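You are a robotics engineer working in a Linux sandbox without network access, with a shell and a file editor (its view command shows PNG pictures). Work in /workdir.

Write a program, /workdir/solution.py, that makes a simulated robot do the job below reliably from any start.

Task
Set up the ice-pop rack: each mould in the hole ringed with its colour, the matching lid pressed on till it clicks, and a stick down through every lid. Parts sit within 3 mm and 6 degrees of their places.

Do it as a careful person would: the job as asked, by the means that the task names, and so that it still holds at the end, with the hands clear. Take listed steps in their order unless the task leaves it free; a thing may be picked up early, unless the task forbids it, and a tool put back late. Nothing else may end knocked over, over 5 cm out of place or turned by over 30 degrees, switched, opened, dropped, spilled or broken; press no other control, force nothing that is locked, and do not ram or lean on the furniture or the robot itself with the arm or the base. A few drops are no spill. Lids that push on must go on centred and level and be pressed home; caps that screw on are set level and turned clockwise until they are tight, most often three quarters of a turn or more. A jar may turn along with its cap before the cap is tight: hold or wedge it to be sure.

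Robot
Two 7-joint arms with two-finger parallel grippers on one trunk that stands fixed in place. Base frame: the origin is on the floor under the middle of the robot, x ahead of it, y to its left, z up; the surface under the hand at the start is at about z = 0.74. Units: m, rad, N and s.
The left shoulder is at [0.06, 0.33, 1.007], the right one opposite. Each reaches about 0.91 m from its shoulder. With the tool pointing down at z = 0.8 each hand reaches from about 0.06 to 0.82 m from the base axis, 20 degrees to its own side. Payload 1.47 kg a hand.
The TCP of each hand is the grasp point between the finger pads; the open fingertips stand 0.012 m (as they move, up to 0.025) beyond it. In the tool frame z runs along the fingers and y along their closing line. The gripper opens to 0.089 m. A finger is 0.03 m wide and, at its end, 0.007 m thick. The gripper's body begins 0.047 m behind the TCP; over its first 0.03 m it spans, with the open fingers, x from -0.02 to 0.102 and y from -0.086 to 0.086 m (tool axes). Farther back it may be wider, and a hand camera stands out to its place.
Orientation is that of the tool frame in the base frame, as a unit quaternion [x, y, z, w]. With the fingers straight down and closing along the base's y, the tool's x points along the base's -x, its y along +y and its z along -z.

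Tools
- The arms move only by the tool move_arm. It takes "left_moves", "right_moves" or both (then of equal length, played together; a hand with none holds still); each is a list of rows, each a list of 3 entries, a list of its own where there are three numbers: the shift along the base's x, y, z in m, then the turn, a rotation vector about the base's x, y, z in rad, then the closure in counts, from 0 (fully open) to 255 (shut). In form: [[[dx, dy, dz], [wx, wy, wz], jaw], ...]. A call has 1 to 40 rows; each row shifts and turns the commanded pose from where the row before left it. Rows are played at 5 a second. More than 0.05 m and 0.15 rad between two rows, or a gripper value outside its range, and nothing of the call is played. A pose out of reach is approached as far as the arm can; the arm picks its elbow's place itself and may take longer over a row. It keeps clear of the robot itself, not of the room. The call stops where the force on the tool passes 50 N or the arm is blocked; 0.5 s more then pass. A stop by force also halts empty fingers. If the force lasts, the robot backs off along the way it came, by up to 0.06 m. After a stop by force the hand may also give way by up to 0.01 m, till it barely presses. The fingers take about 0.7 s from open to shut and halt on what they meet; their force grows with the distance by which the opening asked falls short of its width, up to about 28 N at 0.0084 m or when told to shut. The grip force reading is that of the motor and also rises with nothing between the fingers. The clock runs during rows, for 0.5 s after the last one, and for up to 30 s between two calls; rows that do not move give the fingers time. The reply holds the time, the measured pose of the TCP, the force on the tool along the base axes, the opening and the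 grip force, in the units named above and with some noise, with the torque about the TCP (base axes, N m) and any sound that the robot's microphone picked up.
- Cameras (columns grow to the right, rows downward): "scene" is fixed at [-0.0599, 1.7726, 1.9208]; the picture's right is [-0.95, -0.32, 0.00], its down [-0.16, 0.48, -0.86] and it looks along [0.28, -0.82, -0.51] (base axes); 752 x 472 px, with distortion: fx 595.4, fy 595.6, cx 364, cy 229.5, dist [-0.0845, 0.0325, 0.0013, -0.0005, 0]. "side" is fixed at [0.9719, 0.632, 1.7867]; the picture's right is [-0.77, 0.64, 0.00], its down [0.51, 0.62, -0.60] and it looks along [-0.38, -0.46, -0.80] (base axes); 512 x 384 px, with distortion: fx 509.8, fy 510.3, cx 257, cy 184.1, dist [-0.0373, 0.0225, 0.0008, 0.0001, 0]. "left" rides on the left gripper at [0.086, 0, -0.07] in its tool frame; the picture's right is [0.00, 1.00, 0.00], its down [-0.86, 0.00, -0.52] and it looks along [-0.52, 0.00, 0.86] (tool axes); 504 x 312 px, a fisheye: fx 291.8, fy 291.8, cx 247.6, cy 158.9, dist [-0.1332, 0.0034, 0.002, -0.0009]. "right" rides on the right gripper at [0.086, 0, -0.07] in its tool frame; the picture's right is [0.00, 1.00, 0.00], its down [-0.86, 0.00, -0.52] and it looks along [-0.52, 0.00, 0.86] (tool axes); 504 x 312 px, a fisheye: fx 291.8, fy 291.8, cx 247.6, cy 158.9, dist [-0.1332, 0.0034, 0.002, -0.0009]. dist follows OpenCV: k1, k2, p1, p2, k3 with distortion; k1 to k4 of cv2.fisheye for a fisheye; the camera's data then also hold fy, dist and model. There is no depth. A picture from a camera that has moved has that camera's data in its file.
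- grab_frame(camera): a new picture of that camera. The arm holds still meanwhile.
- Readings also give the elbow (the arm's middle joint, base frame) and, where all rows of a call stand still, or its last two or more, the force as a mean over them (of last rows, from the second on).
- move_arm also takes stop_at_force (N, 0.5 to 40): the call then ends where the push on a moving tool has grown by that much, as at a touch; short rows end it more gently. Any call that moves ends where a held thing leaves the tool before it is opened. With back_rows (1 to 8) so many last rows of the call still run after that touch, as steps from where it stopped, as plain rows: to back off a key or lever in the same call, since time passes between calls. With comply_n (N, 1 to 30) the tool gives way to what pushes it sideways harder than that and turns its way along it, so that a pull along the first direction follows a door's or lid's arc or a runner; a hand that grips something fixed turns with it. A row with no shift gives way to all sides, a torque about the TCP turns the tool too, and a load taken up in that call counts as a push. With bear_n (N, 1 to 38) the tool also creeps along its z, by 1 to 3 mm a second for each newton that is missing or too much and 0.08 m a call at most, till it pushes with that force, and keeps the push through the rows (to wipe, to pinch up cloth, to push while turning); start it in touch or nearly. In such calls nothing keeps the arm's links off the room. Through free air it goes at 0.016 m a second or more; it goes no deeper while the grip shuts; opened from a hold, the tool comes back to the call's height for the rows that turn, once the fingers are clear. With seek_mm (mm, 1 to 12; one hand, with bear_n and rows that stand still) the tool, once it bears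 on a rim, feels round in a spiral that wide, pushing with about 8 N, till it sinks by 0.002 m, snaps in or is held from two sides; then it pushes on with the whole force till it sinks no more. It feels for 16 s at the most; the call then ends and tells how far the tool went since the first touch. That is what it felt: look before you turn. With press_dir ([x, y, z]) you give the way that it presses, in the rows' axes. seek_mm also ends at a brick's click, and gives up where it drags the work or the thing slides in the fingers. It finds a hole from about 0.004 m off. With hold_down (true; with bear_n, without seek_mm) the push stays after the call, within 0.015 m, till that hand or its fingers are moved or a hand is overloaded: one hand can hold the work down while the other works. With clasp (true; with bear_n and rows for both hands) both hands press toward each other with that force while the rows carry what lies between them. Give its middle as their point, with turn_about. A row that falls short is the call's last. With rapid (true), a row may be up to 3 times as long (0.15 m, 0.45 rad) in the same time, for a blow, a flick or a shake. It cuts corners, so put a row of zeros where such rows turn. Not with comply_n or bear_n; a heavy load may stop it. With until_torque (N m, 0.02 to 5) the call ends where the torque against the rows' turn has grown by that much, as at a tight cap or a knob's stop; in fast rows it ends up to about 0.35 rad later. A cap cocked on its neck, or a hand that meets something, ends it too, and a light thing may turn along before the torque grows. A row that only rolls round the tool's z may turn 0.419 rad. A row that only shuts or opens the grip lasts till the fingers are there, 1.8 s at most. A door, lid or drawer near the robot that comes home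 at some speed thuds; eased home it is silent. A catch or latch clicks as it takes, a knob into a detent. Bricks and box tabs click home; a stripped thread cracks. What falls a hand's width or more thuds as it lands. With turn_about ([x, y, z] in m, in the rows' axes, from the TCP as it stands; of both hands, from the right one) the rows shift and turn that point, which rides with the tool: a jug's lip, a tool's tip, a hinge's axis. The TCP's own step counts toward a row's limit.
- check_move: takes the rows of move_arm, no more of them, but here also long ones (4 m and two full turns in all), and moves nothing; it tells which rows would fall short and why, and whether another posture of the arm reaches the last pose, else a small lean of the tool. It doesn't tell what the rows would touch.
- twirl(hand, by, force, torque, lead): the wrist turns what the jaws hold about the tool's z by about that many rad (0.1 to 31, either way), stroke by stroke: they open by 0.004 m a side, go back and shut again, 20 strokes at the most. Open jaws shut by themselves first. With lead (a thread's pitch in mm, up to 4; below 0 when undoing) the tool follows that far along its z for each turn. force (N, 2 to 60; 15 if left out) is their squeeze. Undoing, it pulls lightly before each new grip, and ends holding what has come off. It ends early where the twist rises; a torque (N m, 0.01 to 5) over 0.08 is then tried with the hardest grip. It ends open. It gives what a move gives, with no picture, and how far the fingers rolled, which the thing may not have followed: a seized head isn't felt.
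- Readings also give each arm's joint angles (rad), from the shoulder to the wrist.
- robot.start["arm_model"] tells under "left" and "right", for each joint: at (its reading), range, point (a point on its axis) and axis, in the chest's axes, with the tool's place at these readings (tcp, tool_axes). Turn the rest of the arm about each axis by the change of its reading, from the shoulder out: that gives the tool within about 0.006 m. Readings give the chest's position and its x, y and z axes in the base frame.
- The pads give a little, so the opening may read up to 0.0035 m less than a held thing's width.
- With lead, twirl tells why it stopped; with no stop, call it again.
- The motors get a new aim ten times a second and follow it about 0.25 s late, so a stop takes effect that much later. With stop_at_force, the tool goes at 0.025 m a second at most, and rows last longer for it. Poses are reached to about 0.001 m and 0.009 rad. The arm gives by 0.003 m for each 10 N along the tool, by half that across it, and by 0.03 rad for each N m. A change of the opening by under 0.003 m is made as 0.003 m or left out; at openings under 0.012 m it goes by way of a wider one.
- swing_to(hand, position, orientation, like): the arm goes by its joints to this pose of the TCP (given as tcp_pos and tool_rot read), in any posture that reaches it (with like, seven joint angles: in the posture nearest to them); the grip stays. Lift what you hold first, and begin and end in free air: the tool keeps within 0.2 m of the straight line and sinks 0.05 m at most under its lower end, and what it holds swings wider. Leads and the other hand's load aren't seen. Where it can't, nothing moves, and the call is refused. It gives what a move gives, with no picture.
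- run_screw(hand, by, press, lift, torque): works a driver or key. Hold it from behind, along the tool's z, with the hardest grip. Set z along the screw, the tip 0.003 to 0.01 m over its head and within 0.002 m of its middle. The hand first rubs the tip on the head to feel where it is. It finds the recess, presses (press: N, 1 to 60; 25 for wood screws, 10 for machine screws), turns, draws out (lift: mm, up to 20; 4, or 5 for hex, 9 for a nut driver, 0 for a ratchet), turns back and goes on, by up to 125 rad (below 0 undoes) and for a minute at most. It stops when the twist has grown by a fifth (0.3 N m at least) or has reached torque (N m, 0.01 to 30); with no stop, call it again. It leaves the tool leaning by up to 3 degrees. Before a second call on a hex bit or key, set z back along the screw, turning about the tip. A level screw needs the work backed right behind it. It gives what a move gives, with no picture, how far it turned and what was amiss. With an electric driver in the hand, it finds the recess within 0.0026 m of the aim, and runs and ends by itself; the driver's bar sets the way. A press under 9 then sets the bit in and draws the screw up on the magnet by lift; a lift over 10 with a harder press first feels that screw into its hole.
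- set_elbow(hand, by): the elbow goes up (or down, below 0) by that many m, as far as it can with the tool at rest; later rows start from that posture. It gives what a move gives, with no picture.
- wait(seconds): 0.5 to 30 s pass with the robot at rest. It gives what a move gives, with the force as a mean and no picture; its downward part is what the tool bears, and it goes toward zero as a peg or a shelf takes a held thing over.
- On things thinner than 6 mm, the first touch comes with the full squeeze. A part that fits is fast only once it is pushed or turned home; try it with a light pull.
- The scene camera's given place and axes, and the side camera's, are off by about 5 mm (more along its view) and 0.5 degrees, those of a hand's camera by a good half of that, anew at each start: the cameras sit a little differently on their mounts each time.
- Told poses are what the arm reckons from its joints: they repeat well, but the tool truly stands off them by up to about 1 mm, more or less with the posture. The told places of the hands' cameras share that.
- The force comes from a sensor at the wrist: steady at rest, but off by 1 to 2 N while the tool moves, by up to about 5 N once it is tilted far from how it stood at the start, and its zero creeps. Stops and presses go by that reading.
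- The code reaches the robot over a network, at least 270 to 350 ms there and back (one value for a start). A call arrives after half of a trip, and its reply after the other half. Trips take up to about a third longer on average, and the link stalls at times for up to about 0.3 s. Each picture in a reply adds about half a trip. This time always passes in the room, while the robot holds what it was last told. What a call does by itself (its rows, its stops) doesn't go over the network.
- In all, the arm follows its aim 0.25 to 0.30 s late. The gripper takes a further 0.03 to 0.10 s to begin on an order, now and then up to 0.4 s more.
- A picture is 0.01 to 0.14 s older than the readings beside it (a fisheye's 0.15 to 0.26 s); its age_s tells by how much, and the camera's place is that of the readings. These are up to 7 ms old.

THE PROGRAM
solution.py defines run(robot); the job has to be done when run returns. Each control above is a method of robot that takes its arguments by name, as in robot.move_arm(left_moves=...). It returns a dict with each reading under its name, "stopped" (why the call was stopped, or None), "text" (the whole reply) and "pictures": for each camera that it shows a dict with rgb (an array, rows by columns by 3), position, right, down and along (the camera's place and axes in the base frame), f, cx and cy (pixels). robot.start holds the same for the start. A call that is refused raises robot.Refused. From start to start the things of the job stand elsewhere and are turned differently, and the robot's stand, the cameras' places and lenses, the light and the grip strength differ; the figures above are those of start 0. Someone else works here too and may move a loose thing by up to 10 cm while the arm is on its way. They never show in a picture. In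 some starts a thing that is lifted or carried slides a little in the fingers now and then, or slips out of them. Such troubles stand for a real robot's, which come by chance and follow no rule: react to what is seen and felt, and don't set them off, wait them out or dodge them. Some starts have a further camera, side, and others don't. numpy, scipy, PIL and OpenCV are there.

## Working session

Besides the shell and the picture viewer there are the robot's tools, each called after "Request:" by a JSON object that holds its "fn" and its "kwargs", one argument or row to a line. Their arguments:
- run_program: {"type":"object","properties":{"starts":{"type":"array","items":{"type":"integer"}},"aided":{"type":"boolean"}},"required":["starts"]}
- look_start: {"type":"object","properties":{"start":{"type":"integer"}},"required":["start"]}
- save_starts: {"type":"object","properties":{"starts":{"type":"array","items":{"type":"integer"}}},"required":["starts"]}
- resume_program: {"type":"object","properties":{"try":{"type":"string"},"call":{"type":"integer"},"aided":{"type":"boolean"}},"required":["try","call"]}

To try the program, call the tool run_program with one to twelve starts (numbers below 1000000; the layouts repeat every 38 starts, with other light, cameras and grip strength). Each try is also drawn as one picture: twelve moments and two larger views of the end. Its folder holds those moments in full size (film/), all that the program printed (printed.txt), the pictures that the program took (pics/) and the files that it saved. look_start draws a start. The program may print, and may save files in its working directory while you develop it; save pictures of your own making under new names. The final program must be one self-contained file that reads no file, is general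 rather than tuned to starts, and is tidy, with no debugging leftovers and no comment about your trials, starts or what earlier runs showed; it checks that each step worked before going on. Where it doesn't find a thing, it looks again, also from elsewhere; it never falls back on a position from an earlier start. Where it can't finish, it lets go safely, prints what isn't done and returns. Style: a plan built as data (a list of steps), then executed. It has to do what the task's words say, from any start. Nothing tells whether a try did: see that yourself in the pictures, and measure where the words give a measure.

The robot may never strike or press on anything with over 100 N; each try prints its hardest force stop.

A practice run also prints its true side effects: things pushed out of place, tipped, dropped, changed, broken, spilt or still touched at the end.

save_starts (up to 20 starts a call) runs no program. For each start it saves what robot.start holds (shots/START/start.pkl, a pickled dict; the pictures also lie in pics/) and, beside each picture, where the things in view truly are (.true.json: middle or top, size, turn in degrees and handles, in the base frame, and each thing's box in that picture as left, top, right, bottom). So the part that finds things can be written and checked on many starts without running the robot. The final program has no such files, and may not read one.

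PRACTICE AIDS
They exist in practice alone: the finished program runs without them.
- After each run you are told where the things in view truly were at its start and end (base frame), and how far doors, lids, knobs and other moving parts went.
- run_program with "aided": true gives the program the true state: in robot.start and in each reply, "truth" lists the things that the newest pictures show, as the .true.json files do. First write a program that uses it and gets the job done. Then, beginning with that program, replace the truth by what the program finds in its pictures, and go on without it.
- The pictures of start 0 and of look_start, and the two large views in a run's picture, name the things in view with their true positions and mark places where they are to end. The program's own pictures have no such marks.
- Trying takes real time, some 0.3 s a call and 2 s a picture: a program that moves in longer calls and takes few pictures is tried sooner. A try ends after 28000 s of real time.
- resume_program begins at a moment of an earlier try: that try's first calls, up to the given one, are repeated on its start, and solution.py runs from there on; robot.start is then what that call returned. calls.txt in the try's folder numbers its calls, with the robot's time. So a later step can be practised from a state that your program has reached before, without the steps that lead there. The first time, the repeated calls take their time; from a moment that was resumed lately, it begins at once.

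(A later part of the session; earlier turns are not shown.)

```bash
cd /workdir && ls && wc -l src/*.py devtail.py && cat build.sh && cat src/00_head.py src/10_geom.py src/15_arm.py src/20_models.py
```

```text
__pycache__
build.sh
cam.py
dev.py
devtail.py
final.py
lib.py
o1.txt
o2.txt
old
pics
runs
shots
solution.py
src
start0
surv.py
t1.py
t2.py
t3.py
t4.py
t5.py
truth.py
up.py
v
xlib.py
   19 src/00_head.py
  182 src/10_geom.py
  153 src/15_arm.py
  107 src/20_models.py
  103 src/30_view.py
  138 src/35_fit.py
  114 src/38_search.py
   91 src/50_scene.py
  125 src/60_plan.py
  175 src/70_job.py
   70 devtail.py
 1277 total
#!/bin/bash
cd /workdir; cat src/[0-8]*.py > final.py
if [ "$1" = final ]; then cp final.py solution.py; else cat final.py devtail.py $1 > solution.py; fi
python -m pyflakes final.py 2>/dev/null; python -m py_compile solution.py; wc -l final.py
"""Sets up the ice-pop rack: moulds into their holes, lids pressed on, a stick through every lid.

Everything is found with the two hand cameras, by fitting solid models of the parts to the pictures.
"""
import functools
import itertools

import cv2
import numpy as np
from scipy import ndimage
from scipy.optimize import linear_sum_assignment
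from scipy.spatial import ConvexHull
from scipy.spatial.transform import Rotation


class Setback(Exception):
    """A step did not go as meant; the scene has to be looked at again."""


# ----------------------------------------------------------------- geometry

UP = np.array([0.0, 0.0, 1.0])


def rigid(turn=(0, 0, 0), shift=(0, 0, 0)):
    """A 4 x 4 pose from a rotation vector and a shift."""
    pose = np.eye(4)
    pose[:3, :3] = cv2.Rodrigues(np.array(turn, float))[0]
    pose[:3, 3] = shift
    return pose


def level(x, y, z, yaw=0.0):
    return rigid((0, 0, yaw), (x, y, z))


def shifted(pose, shift):
    return rigid(shift=shift) @ pose


def twisted(pose, twist, centre):
    """The pose turned about the centre by twist[:3], then shifted by twist[3:]."""
    return rigid(twist[:3], centre + twist[3:]) @ shifted(pose, -centre)


def inverse(pose):
    back = np.eye(4)
    back[:3, :3] = pose[:3, :3].T
    back[:3, 3] = -pose[:3, 3] @ pose[:3, :3]
    return back


def carry(pose, points):
    return np.asarray(points, float) @ pose[:3, :3].T + pose[:3, 3]


def turn_of(matrix):
    return Rotation.from_matrix(matrix[:3, :3]).as_rotvec()


def yaw_of(pose):
    return np.arctan2(pose[1, 0], pose[0, 0])


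def lean_of(pose):
    return np.arccos(np.clip(pose[2, 2], -1, 1))


def wrap(angle, period=2 * np.pi):
    return (angle + period / 2) % period - period / 2


def norm(vectors):
    return np.linalg.norm(vectors, axis=-1)


def dot(a, b):
    return np.sum(a * b, axis=-1)


def unit(vectors):
    return vectors / (norm(vectors)[..., None] + 1e-12)


def box(xs, ys, zs):
    return np.array(list(itertools.product(xs, ys, zs)), float)


class Shape:
    """A solid made of turned profiles and convex blocks, with its sharp edges (built in mm)."""

    def __init__(self, contour_only=False):
        self.contour_only = contour_only
        self.bands = np.zeros((0, 4))
        self.blocks = []
        self.points = np.zeros((0, 3))
        self.tangents = np.zeros((0, 3))
        self.corners = np.zeros((0, 3))

    def middle(self):
        return (self.corners.min(0) + self.corners.max(0)) / 2

    def radius(self):
        return norm(self.corners - self.middle).max()

    def lathe(self, profile):
        profile = np.array(profile, float) / 1000
        self.bands = np.vstack([self.bands, np.hstack([profile[:-1], profile[1:]])])
        angles = np.linspace(0, 2 * np.pi, 16, endpoint=False)
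        for r, z in profile:
            ring = np.c_[r * np.cos(angles), r * np.sin(angles), np.full(16, z)]
            self.corners = np.vstack([self.corners, ring])
        return self

    def block(self, corners):
        corners = np.array(corners, float) / 1000
        self.blocks.append(np.unique(ConvexHull(corners).equations.round(7), axis=0))
        self.corners = np.vstack([self.corners, corners])
        return self

    def circle(self, r, z, centre=(0, 0), count=48):
        angles = np.linspace(0, 2 * np.pi, count, endpoint=False)
        cos, sin = np.cos(angles), np.sin(angles)
        points = np.c_[centre[0] + r * cos, centre[1] + r * sin, np.full(count, z)]
        return self._edges(points, np.c_[-sin, cos, 0 * cos])

    def line(self, a, b, count):
        a, b = np.array(a, float), np.array(b, float)
        parts = (np.arange(count) + 1.0) / (count + 1)
        return self._edges(a + parts[:, None] * (b - a), np.tile(unit(b - a), (count, 1)))

    def rectangle(self, xs, ys, z, counts):
        for y in ys:
            self.line((xs[0], y, z), (xs[1], y, z), counts[0])
        for x in xs:
            self.line((x, ys[0], z), (x, ys[1], z), counts[1])
        return self

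    def _edges(self, points, tangents):
        self.points = np.vstack([self.points, points / 1000])
        self.tangents = np.vstack([self.tangents, tangents])
        return self

    def outline(self, eye):
        """The sharp edges, and the lines where the turned walls curve out of the eye's sight."""
        points, tangents = [self.points], [self.tangents]
        far, bearing = np.hypot(eye[0], eye[1]), np.arctan2(eye[1], eye[0])
        for r0, z0, r1, z1 in self.bands[self.bands[:, 3] - self.bands[:, 1] > 0.008]:
            cos = (r0 + (r1 - r0) / (z1 - z0) * (eye[2] - z0)) / (far + 1e-9)
            if abs(cos) < 0.95:
                parts = np.linspace(0.1, 0.9, int((z1 - z0) / 0.004) + 2)[:, None]
                for angle in bearing + np.arccos(cos) * np.array([-1, 1]):
                    a = np.array([r0 * np.cos(angle), r0 * np.sin(angle), z0])
                    b = np.array([r1 * np.cos(angle), r1 * np.sin(angle), z1])
                    points.append(a + parts * (b - a))
                    tangents.append(np.tile(unit(b - a), (len(parts), 1)))
        return np.vstack(points), np.vstack(tangents)

    def hit(self, eye, rays):
        """How far along each ray the solid is first met, in ray lengths (inf for a miss)."""
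        first = np.full(len(rays), np.inf)
        to_middle = self.middle - eye
        near = (rays @ to_middle) ** 2 > (to_middle @ to_middle - self.radius ** 2) * dot(rays, rays)
        if not near.any():
            return first
        rays, found = rays[near], first[near]
        with np.errstate(all="ignore"):
            for r0, z0, r1, z1 in self.bands:
                if z0 == z1:
                    t = (z0 - eye[2]) / rays[:, 2]
                    r = norm(eye[:2] + t[:, None] * rays[:, :2])
                    found = np.where((t > 0) & ((r - r0) * (r - r1) <= 0), np.minimum(found, t), found)
                    continue
                slope = (r1 - r0) / (z1 - z0)
                r_eye, r_ray = r0 + slope * (eye[2] - z0), slope * rays[:, 2]
                a = rays[:, 0] ** 2 + rays[:, 1] ** 2 - r_ray ** 2
                b = rays[:, :2] @ eye[:2] - r_eye * r_ray
                root = np.sqrt(b * b - a * (eye[:2] @ eye[:2] - r_eye ** 2))
                for t in ((-b - root) / a, (-b + root) / a):
                    z = eye[2] + t * rays[:, 2]
                    found = np.where((t > 0) & ((z - z0) * (z - z1) <= 0), np.minimum(found, t), found)
            for planes in self.blocks:
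                speed = rays @ planes[:, :3].T + 1e-15
                t = -(planes[:, :3] @ eye + planes[:, 3]) / speed
                enter = np.where(speed < 0, t, -np.inf).max(1)
                leave = np.where(speed > 0, t, np.inf).min(1)
                found = np.where((enter > 0) & (enter < leave), np.minimum(found, enter), found)
        first[near] = found
        return first


def first_hit(solids, eye, rays):
    """The nearest of several (shape, pose) pairs along each ray from the eye."""
    first = np.full(len(rays), np.inf)
    for shape, pose in solids:
        first = np.minimum(first, shape.hit((eye - pose[:3, 3]) @ pose[:3, :3], rays @ pose[:3, :3]))
    return first


# ----------------------------------------------------------------- arms

UPPER_ARM, FOREARM, FOREARM_BEND = 0.2977, 0.3512, np.radians(12.75)
WRIST_OFFSET, TOOL_LENGTH = 0.076, 0.2465
MAX_STRETCH = 0.640
ROLL_RANGE = np.radians([35, 325])
OPENINGS = [0.0, 0.004, 0.026, 0.051, 0.061, 0.068, 0.0888]
JAW_COUNTS = [255, 245, 180, 110, 80, 60, 0]
TIP_LENGTHS = [0.025, 0.025, 0.025, 0.0227, 0.0211, 0.0196, 0.0125]
OPEN, SHUT = OPENINGS[-1], OPENINGS[0]


def tip_length(opening):
    """How far the fingertips stand beyond the TCP."""
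    return np.interp(opening, OPENINGS, TIP_LENGTHS)


def tool_pose(point, yaw, tilt=0.0):
    """The tool pointing down; a positive tilt swings the fingers away from the camera's side."""
    return level(*point, yaw) @ rigid((0, np.pi - tilt, 0))


def lean_and_yaw(pose):
    """Splits a tool's orientation into a yaw about the vertical and the lean that follows it."""
    axis = np.cross(-UP, pose[:3, 2])
    lean = unit(axis) * np.arctan2(norm(axis), -pose[2, 2])
    return lean, yaw_of(rigid(-lean) @ pose) + np.pi


class Arm:
    def __init__(self, robot, side):
        start = robot.start
        self.robot, self.side = robot, side
        self.sign = 1 if side == "left" else -1
        self.shoulder = np.add(start["chest position"], start["arm_model"][side]["point"][0])
        self.jaw, self.parked, self.load, self.hold = OPEN, False, None, None
        self.read(start)
        self.mount = inverse(self.pose) @ camera_pose(start["pictures"][side])
        self.gains = colour_gains(start["pictures"][side])

    def read(self, reply):
        side = self.side
        self.pose = rigid(Rotation.from_quat(reply[side + "_tool_rot"]).as_rotvec(), reply[side + "_tcp_pos"])
        self.opening = reply[side + "_gripper_width"]
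        self.force = np.array(reply.get(side + "_mean force", reply[side + "_force"]))
        self.roll = np.pi + self.sign * reply[side + "_joint angles"][6]
        self.elbow = np.array(reply[side + "_elbow"])
        self.heard = str(reply.get("heard", ""))
        if self.load:
            self.load.pose = self.pose @ self.hold

    def posture(self, poses):
        """With the elbow up: the stretch from shoulder to wrist, the last joint's roll, the elbow's place."""
        along = poses[..., :3, 2]
        flange = forearm = poses[..., :3, 3] - TOOL_LENGTH * along - self.shoulder
        for _ in range(3):
            out = unit(forearm - dot(forearm, along)[..., None] * along)
            wrist = flange - WRIST_OFFSET * out
            stretch, way = norm(wrist), unit(wrist)
            up = unit(UP - way[..., 2:] * way)
            cos = (FOREARM ** 2 + stretch ** 2 - UPPER_ARM ** 2) / (2 * FOREARM * stretch)
            drop = np.arccos(np.clip(cos, -1, 1))[..., None]
            forearm = way * np.cos(drop + FOREARM_BEND) - up * np.sin(drop + FOREARM_BEND)
        roll = np.arctan2(dot(out, -poses[..., :3, 1]), dot(out, -poses[..., :3, 0])) % (2 * np.pi)
        return stretch, roll, self.shoulder + wrist - FOREARM * (way * np.cos(drop) - up * np.sin(drop))

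    def reaches(self, poses):
        stretch, roll, _ = self.posture(poses)
        return (stretch < MAX_STRETCH) & (stretch > 0.27) & (roll > ROLL_RANGE[0]) & (roll < ROLL_RANGE[1])

    def bearing(self, point):
        return np.arctan2(point[1] - self.shoulder[1], point[0] - self.shoulder[0])

    def drawn_in(self, pose):
        """The pose, moved level toward the shoulder as far as it takes to be within reach."""
        for _ in range(4):
            excess = self.posture(pose)[0] - MAX_STRETCH
            if excess > 0:
                pose = shifted(pose, excess * unit((self.shoulder - pose[:3, 3]) * (1, 1, 0)))
        return pose

    def path(self, waypoints, stride=0.04):
        """Poses a row apart through the waypoints, turning the way that the last joint allows."""
        def coordinates(pose, roll):
            lean, yaw = lean_and_yaw(pose)
            return np.r_[pose[:3, 3], lean, roll + wrap(yaw - self.bearing(pose[:3, 3]) - roll)]

        poses, here = [], coordinates(self.pose, self.roll)
        for waypoint in waypoints:
            there = coordinates(waypoint, self.posture(waypoint)[1])
            swing = self.bearing(there) - self.bearing(here) + there[6] - here[6]
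            turn = np.hypot(swing, norm(there[3:6] - here[3:6]))
            count = int(max(norm(there[:3] - here[:3]) / stride, turn / 0.12)) + 1
            for part in np.arange(1, count + 1) / count:
                c = here + part * (there - here)
                pose = tool_pose(c[:3], c[6] + self.bearing(c))
                pose[:3, :3] = rigid(c[3:6])[:3, :3] @ pose[:3, :3]
                poses.append(self.drawn_in(pose))
            here = there
        return poses

    def play(self, poses, hold=1, **options):
        """Sends the poses as rows; tells why the call was stopped, if it was."""
        counts = int(round(np.interp(self.jaw, OPENINGS, JAW_COUNTS)))
        rows = []
        for a, b in zip([self.pose] + poses, poses):
            shift, turn = b[:3, 3] - a[:3, 3], turn_of(b @ inverse(a))
            count = int(max(norm(shift) / 0.049, norm(turn) / 0.147)) + 1
            rows += [[(shift / count).tolist(), (turn / count).tolist(), counts]] * count
        rows += [[[0, 0, 0], [0, 0, 0], counts]] * hold
        for first in range(0, len(rows), 40):
            reply = self.robot.move_arm(**{self.side + "_moves": rows[first:first + 40]}, **options)
            self.read(reply)
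            if reply["stopped"]:
                return reply["stopped"]
        return None

    def go(self, *waypoints, jaw=None, stride=0.04):
        if jaw is not None:
            self.jaw = jaw
        stopped = self.play(self.path(waypoints, stride), hold=2)
        if stopped:
            raise Setback(stopped)

    def raise_elbow(self):
        sag = self.posture(self.pose)[2][2] - self.elbow[2]
        if sag > 0.02:
            self.read(self.robot.set_elbow(hand=self.side, by=float(sag + 0.01)))

    def settle(self, target, tolerance=0.0005):
        """Goes to a pose nearby and takes out what error is left."""
        for _ in range(3):
            self.go(target, stride=0.015)
            if norm((target - self.pose)[:3, 3]) < tolerance:
                break

    def feel(self, target, force=4.0, stride=0.005):
        """Moves slowly toward the target and stops at a touch; gives the distance that is left."""
        stopped = self.play(self.path([target], stride), stop_at_force=force)
        if stopped and "force" not in stopped:
            raise Setback(stopped)
        return norm((target - self.pose)[:3, 3])

    def set_jaw(self, opening):
        self.jaw = opening
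        self.play([], hold=3)

    def press(self, force, rows=8):
        """Bears straight down with the force; tells whether something clicked home."""
        self.play([], hold=rows, bear_n=force, press_dir=[0, 0, -1])
        return any(sound in self.heard for sound in ("snap", "click"))


# ----------------------------------------------------------------- the things of the job

TABLE = 0.74
RACK_HEIGHT = 0.06
HOLES = {"green": (0.08, 0.04), "yellow": (0.0, 0.04), "red": (-0.08, 0.04),
         "orange": (0.08, -0.04), "white": (0.0, -0.04), "purple": (-0.08, -0.04)}
SLOTS = (-0.034, 0.0, 0.034)
STICK_LENGTH = 0.114


def rack_shape():
    shape = Shape().block(box((-123, 123), (-92, 80), (0, 60)))
    for x, y in np.array(list(HOLES.values())) * 1000:
        shape.circle(31, 60, (x, y), 24).circle(22.3, 60, (x, y), 16)
        shape.rectangle((x - 22.1, x + 22.1), (y - 46.2, y - 33.6), 60, (3, 1))
    return shape


def mould_shape():
    shape = Shape().lathe([(0, 0), (16.8, 0), (22.1, 50), (26, 50), (26, 53), (23.3, 53), (23.3, 74),
                           (21.7, 74), (21.7, 53), (15.8, 3), (0, 3)])
    for r, z in (16.8, 0), (26, 50), (26, 53), (23.3, 74), (21.7, 74):
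        shape.circle(r, z, count=36)
    return shape


def lid_shape():
    shape = Shape().lathe([(24, 0), (26.5, 0), (26.5, 11), (26, 12), (17.7, 12), (17.7, 10), (24, 10), (24, 0)])
    shape.block(np.vstack([box((-19, 19), (-5.6, 5.6), (10, 12)), box((-9.6, 9.6), (-5.6, 5.6), (19,))]))
    shape.circle(26.5, 0).circle(26, 12).circle(17.7, 12, count=36)
    shape.rectangle((-9.6, 9.6), (-5.6, 5.6), 19, (5, 2)).rectangle((-7.6, 7.6), (-3.6, 3.6), 19, (3, 1))
    for y in -5.6, 5.6:
        shape.line((-17, y, 10), (17, y, 10), 8)
        for sign in -1, 1:
            shape.line((sign * 19, y, 12), (sign * 9.6, y, 19), 2)
    return shape


def stick_shape():
    angles = np.linspace(0, np.pi, 7)
    rim = [(5 * np.cos(a), 109 + 5 * np.sin(a)) for a in angles] + [(-5 * np.cos(a), 5 - 5 * np.sin(a)) for a in angles]
    shape = Shape(contour_only=True).block([(x, y, z) for x, z in rim for y in (-1, 1)])
    for (x0, z0), (x1, z1) in zip(rim, rim[1:] + rim[:1]):
        count = 1 if abs(z1 - z0) < 10 else 16
        for y in -1, 1:
            shape.line((x0, y, z0), (x1, y, z1), count)
        shape.line((x0, -1, z0), (x0, 1, z0), 1)
    return shape


def stand_shape():
    shape = Shape().block(box((-68.7, 68.7), (-20.1, 20.1), (0, 9.3))).block(box((-51, 51), (-11, 11), (9.3, 44.4)))
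    shape.rectangle((-68.7, 68.7), (-20.1, 20.1), 0, (12, 5)).rectangle((-68.7, 68.7), (-20.1, 20.1), 9.3, (12, 5))
    shape.rectangle((-51, 51), (-11, 11), 44.4, (10, 4))
    for x, y in itertools.product((-51, 51), (-11, 11)):
        shape.line((x, y, 9.3), (x, y, 44.4), 4)
    return shape


@functools.cache
def finger_shape(opening_mm):
    """Both fingers with their links, a little larger than they are."""
    shape, half, tip = Shape(), opening_mm / 2, tip_length(opening_mm / 1000) * 1000
    for sign in -1, 1:
        for width, thickness, front, back in (16, 8.5, 1, -45), (16, 15, -7, -45), (20, 45, -36, -80):
            shape.block(box((-width, width), (sign * (half - 0.5), sign * (half + thickness)), (tip + front, tip + back)))
    return shape


SHAPES = {"rack": rack_shape(), "mould": mould_shape(), "lid": lid_shape(), "stick": stick_shape(),
          "stand": stand_shape()}


class Thing:
    def __init__(self, kind, colour, pose=None):
        self.kind, self.colour, self.pose = kind, colour, pose
        self.shape = SHAPES[kind]

    def __str__(self):
        return f"{self.colour} {self.kind}"

    @property
    def middle(self):
        return carry(self.pose, self.shape.middle)

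    @property
    def heights(self):
        """Its lowest and its highest point."""
        heights = carry(self.pose, self.shape.corners)[:, 2]
        return heights.min(), heights.max()

    def distance(self, points):
        """From the points to an upright cylinder or box that holds the thing and all that is under it."""
        corners = carry(self.pose, self.shape.corners)
        if self.kind in ("mould", "lid") and abs(self.pose[2, 2]) > 0.95:
            radius = norm(corners[:, :2] - self.middle[:2]).max()
            sideways = norm(points[..., :2] - self.middle[:2]) - radius
        else:
            heading = self.pose[:2, 0] if abs(self.pose[2, 2]) > 0.95 else self.pose[:2, 2]
            axes = level(0, 0, 0, np.arctan2(heading[1], heading[0]))[:2, :2]
            flat, span = points[..., :2] @ axes, corners[:, :2] @ axes
            beyond = np.maximum(span.min(0) - flat, flat - span.max(0))
            sideways = norm(np.maximum(beyond, 0)) + np.minimum(beyond.max(-1), 0)
        above = points[..., 2] - corners[:, 2].max()
        return np.hypot(np.maximum(sideways, 0), np.maximum(above, 0)) + np.minimum(np.maximum(sideways, above), 0)
```

```bash
cd /workdir && cat src/30_view.py src/35_fit.py src/38_search.py
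```

```text
# ----------------------------------------------------------------- pictures

# Hue from and to (degrees), least and greatest saturation, least brightness.
COLOURS = {"red": (-25, 8, 0.22, 1, 0.04), "orange": (8, 27, 0.35, 1, 0.06), "yellow": (37, 66, 0.42, 1, 0.06),
           "green": (90, 165, 0.22, 1, 0.03), "purple": (258, 325, 0.2, 1, 0.03), "white": (0, 360, 0, 0.17, 0.18),
           "wood": (27, 46, 0.17, 0.66, 0.15), "table": (200, 230, 0.2, 1, 0.08)}
TABLE_TINT = np.array([0.76, 1.0, 1.33])
FIELD_OF_VIEW = 1.03


def camera_pose(picture):
    axes = np.array([picture["right"], picture["down"], picture["along"]]).T
    return rigid(Rotation.from_matrix(axes).as_rotvec(), picture["position"])


def colour_gains(picture):
    """The gains that take a camera's colour cast out, judged by the blue of the table."""
    rgb = cv2.GaussianBlur(picture["rgb"].astype(np.float32), (0, 0), 1.0)
    hue, saturation, value = cv2.cvtColor(rgb / 255, cv2.COLOR_RGB2HSV).transpose(2, 0, 1)
    blue = rgb[(hue > 190) & (hue < 240) & (saturation > 0.12) & (value > 0.2)]
    if len(blue) < 3000:
        return np.ones(3, np.float32)
    return np.clip(TABLE_TINT / np.median(blue / blue[:, 1:2], axis=0), 0.8, 1.25).astype(np.float32)


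class View:
    """One picture of a hand's fisheye camera, with the pose of that hand."""

    def __init__(self, picture, arm):
        self.arm, self.tool = arm, arm.pose
        self.fingers = finger_shape(round(arm.opening * 1000))
        self.focal = np.array([picture["f"], picture["fy"]])
        self.centre = np.array([picture["cx"], picture["cy"]])
        self.angles = np.linspace(0, np.pi / 2, 600)
        self.radii = self.angles * np.polyval(np.r_[picture["dist"][::-1], 1], self.angles ** 2)
        self.radii = np.maximum.accumulate(self.radii)
        self.image = cv2.GaussianBlur(picture["rgb"].astype(np.float32), (0, 0), 0.6)
        self.size = np.array(self.image.shape[1::-1])
        self.hsv = cv2.cvtColor(cv2.GaussianBlur(self.image, (0, 0), 0.7) * arm.gains / 255, cv2.COLOR_RGB2HSV)
        self.masks = {}

    @property
    def camera(self):
        return self.tool @ self.arm.mount

    @property
    def eye(self):
        return self.camera[:3, 3]

    def project(self, points):
        local = carry(inverse(self.camera), points)
        radius = np.interp(np.arctan2(norm(local[..., :2]), local[..., 2]), self.angles, self.radii)
        return self.centre + self.focal * unit(local[..., :2]) * radius[..., None]

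    def rays(self, pixels):
        flat = (pixels - self.centre) / self.focal
        angle = np.interp(norm(flat), self.radii, self.angles)[..., None]
        return np.concatenate([unit(flat) * np.sin(angle), np.cos(angle)], -1) @ self.camera[:3, :3].T

    def on_plane(self, pixels, height):
        rays = self.rays(pixels)
        return self.eye + rays * (height - self.eye[2]) / np.minimum(rays[..., 2:], -1e-3)

    def inside(self, pixels, border=0):
        rim = np.interp(FIELD_OF_VIEW, self.angles, self.radii) - border / self.focal[0]
        return (((pixels >= border) & (pixels <= self.size - 1 - border)).all(-1)
                & (norm((pixels - self.centre) / self.focal) < rim))

    def depth(self, things, rays):
        """How far along each ray the first of the things, or a finger, is met."""
        solids = [(thing.shape, thing.pose) for thing in things] + [(self.fingers, self.tool)]
        return first_hit(solids, self.eye, rays)

    def sees(self, points, things):
        """Which of the points lie in the picture with nothing in front of them."""
        rays = points - self.eye
        return self.inside(self.project(points), 3) & (self.depth(things, rays) > 1 - 0.0015 / norm(rays))

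    def silhouette(self, shape, pose):
        return cv2.convexHull(self.project(carry(pose, shape.corners)).astype(np.float32))[:, 0]

    def usable(self):
        """The pixels that show the room, not the fingers or the lens's rim."""
        pixels = np.dstack(np.meshgrid(np.arange(1, self.size[0], 3), np.arange(1, self.size[1], 3))).astype(float)
        clear = np.isinf(self.depth([], self.rays(pixels.reshape(-1, 2)))).reshape(pixels.shape[:2])
        coarse = (clear & self.inside(pixels)).astype(np.uint8)
        return cv2.resize(coarse, tuple(self.size), interpolation=cv2.INTER_NEAREST) > 0

    def mask(self, colour):
        if colour not in self.masks:
            low, high, pale, deep, dark = COLOURS[colour]
            hue, saturation, value = self.hsv.transpose(2, 0, 1)
            self.masks[colour] = (((hue - low) % 360 <= high - low) & (saturation >= pale) & (saturation <= deep)
                                  & (value > dark) & self.usable)
        return self.masks[colour]

    def lookup(self, picture, pixels):
        """The picture's values at the pixels, and zero outside it."""
        column, row = np.moveaxis(np.clip(np.round(pixels), 0, self.size - 1).astype(int), -1, 0)
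        return picture[row, column] * self.inside(pixels)


# ----------------------------------------------------------------- fitting models to edges

# How far a pose may be off: a column for each way that it can turn (rows 0 to 2) or shift (rows 3 to 5).
RESTING = np.diag([0.001, 0.001, 0.1, 0.003, 0.003, 0.0003])
SLIGHT = np.diag([0.002, 0.002, 0.008, 0.0015, 0.0015, 0.0007])
MOUNT_SPREAD = np.diag([0.006, 0.006, 0.006, 0.003, 0.003, 0.005])
POSTURE_SPREAD = 0.0005
FAINT_EDGE = 3.5


class Edges:
    """A thing's visible edge points in one view, with the picture's contrast along a short line across each."""

    STEP = 0.25

    def __init__(self, view, thing, others, reach):
        pose, shape = thing.pose, thing.shape
        points, tangents = shape.outline(carry(inverse(pose), view.eye))
        points, tangents = carry(pose, points), tangents @ pose[:3, :3].T
        pixels = view.project(points)
        normals = unit(view.project(points + 1e-4 * tangents) - pixels)[:, ::-1] * (-1, 1)
        seen = view.sees(points, [thing] + [other for other in others if other is not thing])
        if shape.contour_only:
            sides = [first_hit([(shape, pose)], view.eye, view.rays(pixels + side * normals)) for side in (-0.1, 0.1)]
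            seen &= np.isinf(sides[0] + sides[1])
        self.view, self.thing, self.reach, self.count = view, thing, reach, int(seen.sum())
        self.points, self.pixels, self.normals = points[seen], pixels[seen], normals[seen]
        moved = view.project(self.points[:, None] + 1e-4 * np.eye(3)) - self.pixels[:, None]
        self.slopes = dot(moved, self.normals[:, None]) / 1e-4
        steps = np.arange(-reach - 1, reach + 1.01, self.STEP)
        self.offsets, self.contrast = steps[2:-2], np.zeros((self.count, len(steps) - 4))
        if self.count:
            line = (self.pixels[:, None] + steps[:, None] * self.normals[:, None]).astype(np.float32)
            colours = cv2.remap(view.image, line[..., 0], line[..., 1], cv2.INTER_CUBIC,
                                borderMode=cv2.BORDER_REPLICATE)
            self.contrast = norm(colours[:, 4:] - colours[:, :-4])

    def motion(self, centre):
        """How many pixels each point moves across its edge for a twist about the centre."""
        return np.hstack([np.cross(self.points - centre, self.slopes), self.slopes])

    def matches(self):
        """For each point, the offset of the likeliest edge in the picture, and whether there is one."""
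        before, here, after = self.contrast[:, :-2], self.contrast[:, 1:-1], self.contrast[:, 2:]
        peak = (here >= before) & (here > after) & (here > FAINT_EDGE)
        merit = peak * np.sqrt(here) / (1 + (self.offsets[1:-1] / self.reach) ** 2)
        best = np.arange(self.count), merit.argmax(1)
        between = (before - after)[best] / np.minimum((before - 2 * here + after)[best], -1e-6) / 2
        return self.offsets[1:-1][best[1]] + self.STEP * between, peak[best]

    def merit(self, twists):
        """How much contrast the points would lie on after each of the twists."""
        moved = self.motion(self.thing.middle) @ twists.T
        index = np.clip(np.round((moved - self.offsets[0]) / self.STEP).astype(int), 0, len(self.offsets) - 1)
        contrast = np.take_along_axis(self.contrast, index, axis=1)
        return np.sum(contrast / (contrast + 15), axis=0)


def facing(views, thing):
    """The views whose field takes in some of the thing."""
    return [view for view in views if view.inside(view.project(carry(thing.pose, thing.shape.corners))).any()]


def snap(views, thing, others, spread, reach=10):
    """Jumps to the best of many poses drawn from the spread; gives the mean contrast that its edges lie on."""
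    sets = [Edges(view, thing, others, reach) for view in facing(views, thing)]
    draws = np.random.default_rng(0).standard_normal((3, 500, 6)) @ spread.T
    best, merit = np.zeros(6), 0.0
    for draw, scale in zip(draws, (1.0, 0.5, 0.2)):
        twists = np.vstack([best, best + scale * draw])
        merits = sum((edges.merit(twists) for edges in sets), np.zeros(len(twists)))
        best, merit = twists[merits.argmax()], merits.max()
    thing.pose = twisted(thing.pose, best, thing.middle)
    return merit / (sum(edges.count for edges in sets) + 10)


def adjust(views, spreads, others, reaches=(3, 2, 1.5, 1.5), arms=()):
    """Moves things (the keys of spreads) till their edges lie on those in the views; likewise the arms' cameras."""
    columns = {key: slice(6 * i, 6 * i + 6) for i, key in enumerate([*spreads, *arms, *(views if arms else [])])}
    total = np.zeros(6 * len(columns))
    for reach in reaches:
        rows, offsets = [np.zeros((0, len(total)))], [np.zeros(0)]
        for thing, spread in spreads.items():
            for view in facing(views, thing):
                edges = Edges(view, thing, others, reach)
                offset, found = edges.matches()
                row = np.zeros((edges.count, len(total)))
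                row[:, columns[thing]] = edges.motion(thing.middle) @ spread
                if arms:
                    axes = np.kron(np.eye(2), view.camera[:3, :3])
                    row[:, columns[view.arm]] = -edges.motion(view.eye) @ axes @ MOUNT_SPREAD
                    row[:, columns[view]][:, 3:] = -edges.slopes * POSTURE_SPREAD
                rows.append(row[found])
                offsets.append(offset[found])
        rows, offsets, step = np.vstack(rows), np.concatenate(offsets), np.zeros(len(total))
        for softness in reach, reach / 2, reach / 4, reach / 4:
            weighted = rows.T / (1 + ((offsets - rows @ step) / softness) ** 2)
            step = np.linalg.solve(weighted @ rows + np.eye(len(total)), weighted @ offsets - total)
        total += step
        for thing, spread in spreads.items():
            thing.pose = twisted(thing.pose, spread @ step[columns[thing]], thing.middle)
        for arm in arms:
            arm.mount = arm.mount @ rigid(*np.split(MOUNT_SPREAD @ step[columns[arm]], 2))
        for view in views if arms else []:
            view.tool = shifted(view.tool, POSTURE_SPREAD * step[columns[view]][3:])


def edge_support(views, thing, others, slack=1.0):
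    """The share of the thing's visible edge points that the pictures bear out."""
    hits = count = 0
    for view in facing(views, thing):
        edges = Edges(view, thing, others, 2 * slack)
        offset, found = edges.matches()
        hits += np.sum(found & (abs(offset) < slack))
        count += edges.count
    return hits / (count + 10)


def colour_support(views, thing, others):
    """The share of the thing's visible surface that has its colour, less the share of its surroundings that has."""
    tally = np.zeros((2, 2))
    others = [other for other in others if other is not thing]
    for view in facing(views, thing):
        outline = view.silhouette(thing.shape, thing.pose)
        low, high = np.maximum(outline.min(0) - 6, 0), np.minimum(outline.max(0) + 6, view.size - 1)
        step = max(1.0, np.sqrt(cv2.contourArea(outline) / 300))
        pixels = np.dstack(np.meshgrid(*map(np.arange, low, high, (step, step)))).reshape(-1, 2)
        pixels = pixels[view.lookup(view.usable, pixels)]
        rays = view.rays(pixels)
        own, cover = first_hit([(thing.shape, thing.pose)], view.eye, rays), view.depth(others, rays)
        gap = -np.array([cv2.pointPolygonTest(outline, tuple(pixel), True) for pixel in pixels])
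        coloured = view.lookup(view.mask(thing.colour), pixels)
        for row, chosen in zip(tally, (own < cover, (gap > 2) & (gap < 6) & np.isinf(cover))):
            row += coloured[chosen].sum(), chosen.sum()
    shares = tally[:, 0] / (tally[:, 1] + 15)
    return shares[0] - 0.7 * shares[1]


# ----------------------------------------------------------------- searching pictures

WORK_AREA = np.array([[0.18, -0.75], [1.02, 0.7]])
TILE = 36


def in_work_area(points):
    from_shoulder = np.hypot(points[..., 0] - 0.06, abs(points[..., 1]) - 0.33)
    return ((points[..., :2] > WORK_AREA[0]) & (points[..., :2] < WORK_AREA[1])).all(-1) & (from_shoulder < 0.93)


def top_view(views, colour, height, cell):
    """How often each cell of a level plane shows the colour, among the views that see it."""
    axes = np.meshgrid(*map(np.arange, *WORK_AREA, (cell, cell)), indexing="ij")
    points = np.dstack([*axes, np.full(axes[0].shape, height)])
    coloured, seen = np.zeros((2, *axes[0].shape), np.float32)
    for view in views:
        pixels = view.project(points)
        coloured += view.lookup(view.mask(colour), pixels)
        seen += view.lookup(view.usable, pixels)
    return coloured / (seen + 0.3)


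def rack_guess(views):
    """The pose at which the coloured rings best agree with the views."""
    cell = 0.004
    radius = norm(np.mgrid[-11:12, -11:12].T) * cell
    ring, rim = (radius > 0.022) & (radius < 0.031), (radius > 0.034) & (radius < 0.044)
    kernel = (ring / ring.sum() - rim / rim.sum()).astype(np.float32)
    votes = {colour: cv2.filter2D(top_view(views, colour, TABLE + RACK_HEIGHT, cell), -1, kernel)
             for colour in HOLES if colour != "white"}
    guesses = []
    for yaw in np.radians(np.arange(0, 360, 2)):
        total = sum(np.roll(np.sqrt(np.maximum(vote, 0)),
                            -np.round(carry(level(0, 0, 0, yaw), (*HOLES[colour], 0))[:2] / cell).astype(int), (0, 1))
                    for colour, vote in votes.items())
        place = WORK_AREA[0] + cell * np.array(np.unravel_index(total.argmax(), total.shape))
        guesses.append((total.max(), level(*place, TABLE, yaw)))
    return max(guesses, key=lambda guess: guess[0])[1]


def slide(view, thing, pose, reach):
    """Slides the thing's silhouette over the patch of its colour nearby; gives the best overlap and its pose."""
    outline = view.silhouette(thing.shape, pose)
    corner, far = np.floor(outline.min(0)).astype(int) - 5, np.ceil(outline.max(0)).astype(int) + 5
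    if (far - corner).max() > 260:
        return 0.0, pose
    body = cv2.fillConvexPoly(np.zeros((far - corner)[::-1], np.float32), np.round(outline - corner).astype(int), 1)
    halo = cv2.dilate(body, np.ones((9, 9))) - body
    origin = np.array([[1, 0, reach - corner[0]], [0, 1, reach - corner[1]]], float)
    mask, usable = (cv2.warpAffine(picture.astype(np.uint8), origin, tuple(far - corner + 2 * reach),
                                   flags=cv2.INTER_NEAREST).astype(np.float32)
                    for picture in (view.mask(thing.colour), view.usable))
    union = (cv2.matchTemplate(usable, body, cv2.TM_CCORR) + cv2.matchTemplate(mask, halo, cv2.TM_CCORR))
    overlap = cv2.matchTemplate(mask, body, cv2.TM_CCORR) / (0.7 * union + 0.3 * body.sum() + 30)
    _, best, _, shift = cv2.minMaxLoc(overlap)
    middle = carry(pose, thing.shape.middle)
    return best, shifted(pose, view.on_plane(view.project(middle) + shift - reach, middle[2]) - middle)


def colour_guesses(view, thing, rests):
    """Poses of the thing, resting in one of the given ways, that match a patch of its colour in the view."""
    mask, guesses = view.mask(thing.colour), []
    for corner in itertools.product(*(range(0, side, TILE) for side in view.size)):
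        rows, columns = np.nonzero(mask[corner[1]:corner[1] + TILE, corner[0]:corner[0] + TILE])
        if len(rows) < 50:
            continue
        pixel = np.array([columns.mean(), rows.mean()]) + corner
        for rest in rests:
            middle = carry(rest, thing.shape.middle)
            point = view.on_plane(pixel, middle[2])
            if in_work_area(point) and norm(point - view.eye) < 0.7:
                overlap, pose = slide(view, thing, shifted(rest, point - middle), TILE * 2 // 3)
                if overlap > 0.35:
                    guesses.append(slide(view, thing, pose, 6))
    return guesses


def turned(pose, count, span=np.pi):
    """The pose at several yaws about the vertical through its origin."""
    return [twisted(pose, np.r_[0, 0, yaw, 0, 0, 0], pose[:3, 3]) for yaw in np.arange(count) * span / count]


def refine(views, thing, others, spread=RESTING, any_spin=False):
    """Fits the thing from its present pose; gives how well the views then bear it out (0 to 1)."""
    start, tries = thing.pose, []
    if thing.kind == "mould":
        axis = np.r_[start[:3, 2], 0, 0, 0]
        spread = spread - np.outer(axis, axis @ spread)
    for spin in np.arange(8) * np.pi / 8 if any_spin and thing.kind == "lid" else [0.0]:
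        thing.pose = start @ level(0, 0, 0, spin)
        tries.append((snap(views, thing, others, spread), thing.pose))
    thing.pose = max(tries, key=lambda entry: entry[0])[1]
    adjust(views, {thing: spread}, others)
    return edge_support(views, thing, others) * max(colour_support(views, thing, others), 0)


def search(views, thing, others, rests):
    """The likeliest pose of the thing among the ways it may rest, with its score."""
    guesses = sorted((guess for view in views for guess in colour_guesses(view, thing, rests)), key=lambda g: -g[0])
    tried, best = [], (0.0, None)
    for _, pose in guesses:
        thing.pose = pose
        taken = min((other.distance(thing.middle) for other in others), default=1) < 0.003
        if taken or any(norm(thing.middle - middle) < 0.015 and axis @ pose[:3, 2] > 0.9 for middle, axis in tried):
            continue
        tried.append((thing.middle, pose[:3, 2]))
        if colour_support(views, thing, others) > 0.35:
            best = max(best, (refine(views, thing, others, any_spin=True), thing.pose), key=lambda entry: entry[0])
        if len(tried) == 12:
            break
    return best
```

```bash
cd /workdir && cat src/50_scene.py src/60_plan.py
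```

```text
# ----------------------------------------------------------------- the scene

# Where the left hand looks from (x, y, yaw in degrees); the right hand mirrors it.
LOOKOUTS = [(0.58, 0.17, 35), (0.56, 0.15, 125), (0.58, 0.15, 215), (0.54, 0.17, 295)]
LOOKOUT_HEIGHT = 1.05
CLEAR_HEIGHT = TABLE + 0.145
CELL = 0.01
FOUND = 0.36
SEATS = {"mould": 0.01, "lid": 0.075, "stick": 0.013}


class Scene:
    """What is known of the things on the table, and the two arms that look at them."""

    def __init__(self, robot):
        self.robot = robot
        self.arms = [Arm(robot, "left"), Arm(robot, "right")]
        self.rack = Thing("rack", "grey")
        self.stands = [Thing("stand", "wood") for _ in range(2)]
        self.moulds = {colour: Thing("mould", colour) for colour in HOLES}
        self.lids = {colour: Thing("lid", colour) for colour in HOLES}
        self.sticks = [Thing("stick", "wood") for _ in HOLES]
        self.seated = {}
        self.cells = np.dstack(np.meshgrid(*map(np.arange, *WORK_AREA, (CELL, CELL)), indexing="ij"))
        self.room = np.ones(self.cells.shape[:2])

    @property
    def parts(self):
        return [*self.lids.values(), *self.moulds.values(), *self.sticks]

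    def things(self, but=None):
        return [t for t in (self.rack, *self.stands, *self.parts) if t.pose is not None and t is not but]

    def look(self, arm):
        return View(self.robot.grab_frame(camera=arm.side)["pictures"][arm.side], arm)

    def place_of(self, part, colour=None):
        """Where a part belongs, at the yaw of the rack."""
        return self.rack.pose @ level(*HOLES[colour or part.colour], SEATS[part.kind])

    def track_rack(self, views):
        """Fits the rack anew, and moves along what sits in it."""
        before = self.rack.pose
        self.rack.pose = level(*before[:2, 3], TABLE, yaw_of(before))
        others = self.things(self.rack)
        snap(views, self.rack, others, SLIGHT)
        adjust(views, {self.rack: SLIGHT}, others)
        if edge_support(views, self.rack, others) < 0.6:
            self.rack.pose = before
            raise Setback("the rack is not where it was")
        for part in self.seated:
            part.pose = self.rack.pose @ inverse(before) @ part.pose

    def map_room(self, views):
        """Notes how far each cell of the table is from anything that is neither table nor a thing of the job."""
        points = np.dstack([self.cells, np.full(self.room.shape, TABLE)]).reshape(-1, 3)
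        table, visible = np.zeros((2, len(points)), bool)
        for view in views:
            table |= view.lookup(ndimage.binary_erosion(view.mask("table")), view.project(points))
            visible |= view.sees(points, self.things())
        near_things = np.min([thing.distance(points) for thing in self.things()], axis=0) < 0.012
        foreign = (visible & ~table & ~near_things & (points[:, 0] > 0.28)).reshape(self.room.shape)
        foreign = ndimage.binary_opening(foreign, np.ones((4, 4)))
        self.room = CELL * (ndimage.distance_transform_edt(~foreign) - ndimage.distance_transform_edt(foreign) - 0.5)

    def room_at(self, points):
        """The distance to foreign things, which lean away from the robot as the instruction card does."""
        feet = points[..., :2] - (points[..., 2:] - TABLE) * (0.3, 0)
        index = ((feet - WORK_AREA[0]) / CELL).reshape(-1, 2).T
        return ndimage.map_coordinates(self.room, index, order=1, mode="nearest").reshape(feet.shape[:-1])

    def find_all(self, views):
        """Finds the things in the first views, and with them how the cameras sit on the hands."""
        self.rack.pose = rack_guess(views)
        adjust(views, {self.rack: RESTING}, [], (7, 5, 4, 3, 2, 1.5), self.arms)
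        for stand, sticks in zip(self.stands, (self.sticks[:3], self.sticks[3:])):
            score, stand.pose = search(views, stand, self.things(stand), turned(level(0, 0, TABLE), 12))
            stand.score = score
            for stick, offset in zip(sticks, SLOTS):
                stick.pose = stand.pose @ level(offset, 0, 0.01)
        for part in (*self.lids.values(), *self.moulds.values()):
            score, part.pose = search(views, part, self.things(part), [level(0, 0, TABLE)])
            part.score = score
        solid = [thing for thing in self.things() if thing.kind != "stick"]
        adjust(views, dict.fromkeys(solid, RESTING), self.things(), (6, 5, 4, 3, 2, 2, 1.5, 1.5), self.arms)
        for stand, sticks in zip(self.stands, (self.sticks[:3], self.sticks[3:])):
            for stick, offset in zip(sticks, SLOTS):
                stick.pose = stand.pose @ level(offset, 0, 0.01)
        self.map_room(views)


# ----------------------------------------------------------------- choosing hand and grip

TILTS = np.radians(np.arange(-45, 46, 9))
FINGER_HALF_WIDTH = 0.015
STOPOVER_COST = 3.0
IMPOSSIBLE = 1000.0


@functools.cache
def gripper_points(opening):
    """Points on the outside of the hand, in the tool frame."""
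    half, tip = opening * 500, tip_length(opening) * 1000
    across = (-15, -7.5, 0, 7.5, 15)
    parts = [box(across, (-half - out, half + out), (tip - back,))
             for out, back in ((0, 0), (7, 0), (14.5, 7), (0, 15), (15, 20), (0, 30), (17, 35))]
    flare = min(half + 50, 86)
    parts += [box((-20, 0, 20), np.linspace(-1, 1, 5) * (half + 30), (tip - 48,)),
              box((-22, 0, 22), np.linspace(-1, 1, 7) * flare, (-47, -77)),
              box((45, 75, 102), (-30, 0, 30), (-47, -100))]
    angles = np.linspace(0, 2 * np.pi, 12, endpoint=False)
    parts += [np.c_[52 * np.cos(angles), 60 * np.sin(angles), np.full(12, z)] for z in (-90, -120, -150, -190)]
    return np.vstack(parts) / 1000


class Grip:
    """A way to hold a part: turned by spin about its axis, the fingers tilted against that axis."""

    def __init__(self, kind, spin, tilt):
        by_edges = kind == "stick" and abs(np.sin(spin)) > 0.5
        self.width, gap, floor = {"mould": (0.0466, 0.008, 0.056), "lid": (0.053, 0.007, 0.002),
                                  "stick": (0.01, 0.004, 0.092) if by_edges else (0.002, 0.008, 0.092)}[kind]
        self.opening = self.width + 2 * gap
        self.tilt = tilt
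        self.cost = (tilt / 0.45) ** 2 * (2 if tilt > 0 else 1) + 1.5 * by_edges
        pose, low_side = tool_pose((0, 0, 0), 0, tilt), np.sign(tilt)
        corner = carry(pose, (low_side * FINGER_HALF_WIDTH, 0, tip_length(self.width)))
        aside = min(FINGER_HALF_WIDTH * np.cos(tilt), 0.003 / (abs(np.tan(tilt)) + 1e-9))
        self.tool = level(0, 0, 0, spin) @ shifted(pose, (-low_side * aside, 0, floor) - corner)


@functools.cache
def grips_for(kind):
    spins = np.radians(np.arange(0, 360, 90 if kind == "stick" else 15))
    return [Grip(kind, spin, tilt) for spin in spins for tilt in TILTS]


class Route:
    """One carry of a part: by which arm, in which grip, to which pose."""

    def __init__(self, cost, arm=None, grip=None, goal=None):
        self.cost, self.arm, self.grip, self.goal = cost, arm, grip, goal


def lift_height(scene, part, pose):
    """How far the part, lying at the pose, has to rise to get clear of what stands round it."""
    ghost = Thing(part.kind, part.colour, pose)
    foot = np.r_[ghost.middle[:2], TABLE]
    tops = [other.heights[1] for other in scene.things(part)
            if other.distance(foot) < 0.07 and not other.kind == part.kind == "stick"]
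    return max([0.02] + [top - ghost.heights[0] for top in tops]) + 0.012


def grip_costs(scene, part, arm, pose, grips):
    """How awkward each of the grips is for the arm, with the part at the pose."""
    tools = pose @ np.array([grip.tool for grip in grips])
    raised = rigid(shift=UP * lift_height(scene, part, pose)) @ tools
    able = arm.reaches(tools) & arm.reaches(raised) & (tools[:, 2, 2] < -0.55)
    costs = np.full(len(grips), IMPOSSIBLE)
    if able.any():
        hand = np.array([gripper_points(grip.opening) for grip, fine in zip(grips, able) if fine])
        points = np.einsum("nij,npj->npi", tools[able, :3, :3], hand) + tools[able, None, :3, 3]
        gaps = [scene.room_at(points).min(1) - 0.004]
        gaps += [other.distance(points).min(1) for other in scene.things(part) if other.distance(pose[:3, 3]) < 0.2]
        gaps = np.array(gaps)
        stretch, roll, _ = arm.posture(tools[able])
        off_centre = abs(roll - np.pi)
        costs[able] = (np.sum((np.maximum(0.012 - gaps, 0) / 0.005) ** 2 + 30 * (gaps < 0.001), axis=0)
                       + (np.maximum(off_centre - 1.9, 0) / 0.5) ** 2 + 0.1 * off_centre
                       + (np.maximum(stretch - 0.62, 0) / 0.015) ** 2)
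    return costs


def best_route(scene, part, start, goals, arms=None):
    """The least awkward way to carry the part in one go from the start to one of the goals."""
    best = Route(IMPOSSIBLE)
    for arm in arms or scene.arms:
        grips = grips_for(part.kind)
        taking = grip_costs(scene, part, arm, start, grips) + [grip.cost for grip in grips]
        order = [index for index in np.argsort(taking) if taking[index] < best.cost]
        for goal in goals:
            order = [index for index in order if taking[index] < best.cost]
            if order:
                costs = taking[order] + grip_costs(scene, part, arm, goal, [grips[index] for index in order])
                if costs.min() < best.cost:
                    best = Route(costs.min(), arm, grips[order[costs.argmin()]], goal)
    return best


def free_spots(scene, part, count=5):
    """Places on the table with room round them, the best within both arms' reach first."""
    points = np.dstack([scene.cells, np.full(scene.room.shape, TABLE)]).reshape(-1, 3)
    points = points[points[:, 0] > 0.3]
    space = np.min([scene.room_at(points)] + [other.distance(points) for other in scene.things(part)], axis=0)
    farther = np.max([norm((points - arm.shoulder)[:, :2]) for arm in scene.arms], axis=0)
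    merit = 3 * np.minimum(space, 0.07) - np.maximum(farther, 0.62) - 0.1 * abs(points[:, 0] - 0.45) - (space < 0.04)
    spots = []
    for _ in range(count):
        spots.append(points[merit.argmax()])
        merit[norm(points - spots[-1]) < 0.08] = -np.inf
    return spots


def plan_carry(scene, part, goals, stopovers):
    """The route to a goal, or the route to a stopover from which the rest is easier; and whether it is the last."""
    best, direct = best_route(scene, part, part.pose, goals), True
    total = best.cost
    for stop in stopovers if total > STOPOVER_COST else []:
        first = best_route(scene, part, part.pose, [stop])
        if first.cost + STOPOVER_COST < total:
            cost = first.cost + STOPOVER_COST + best_route(scene, part, stop, goals).cost
            if cost < total:
                best, total, direct = first, cost, False
    return best, direct, total
```

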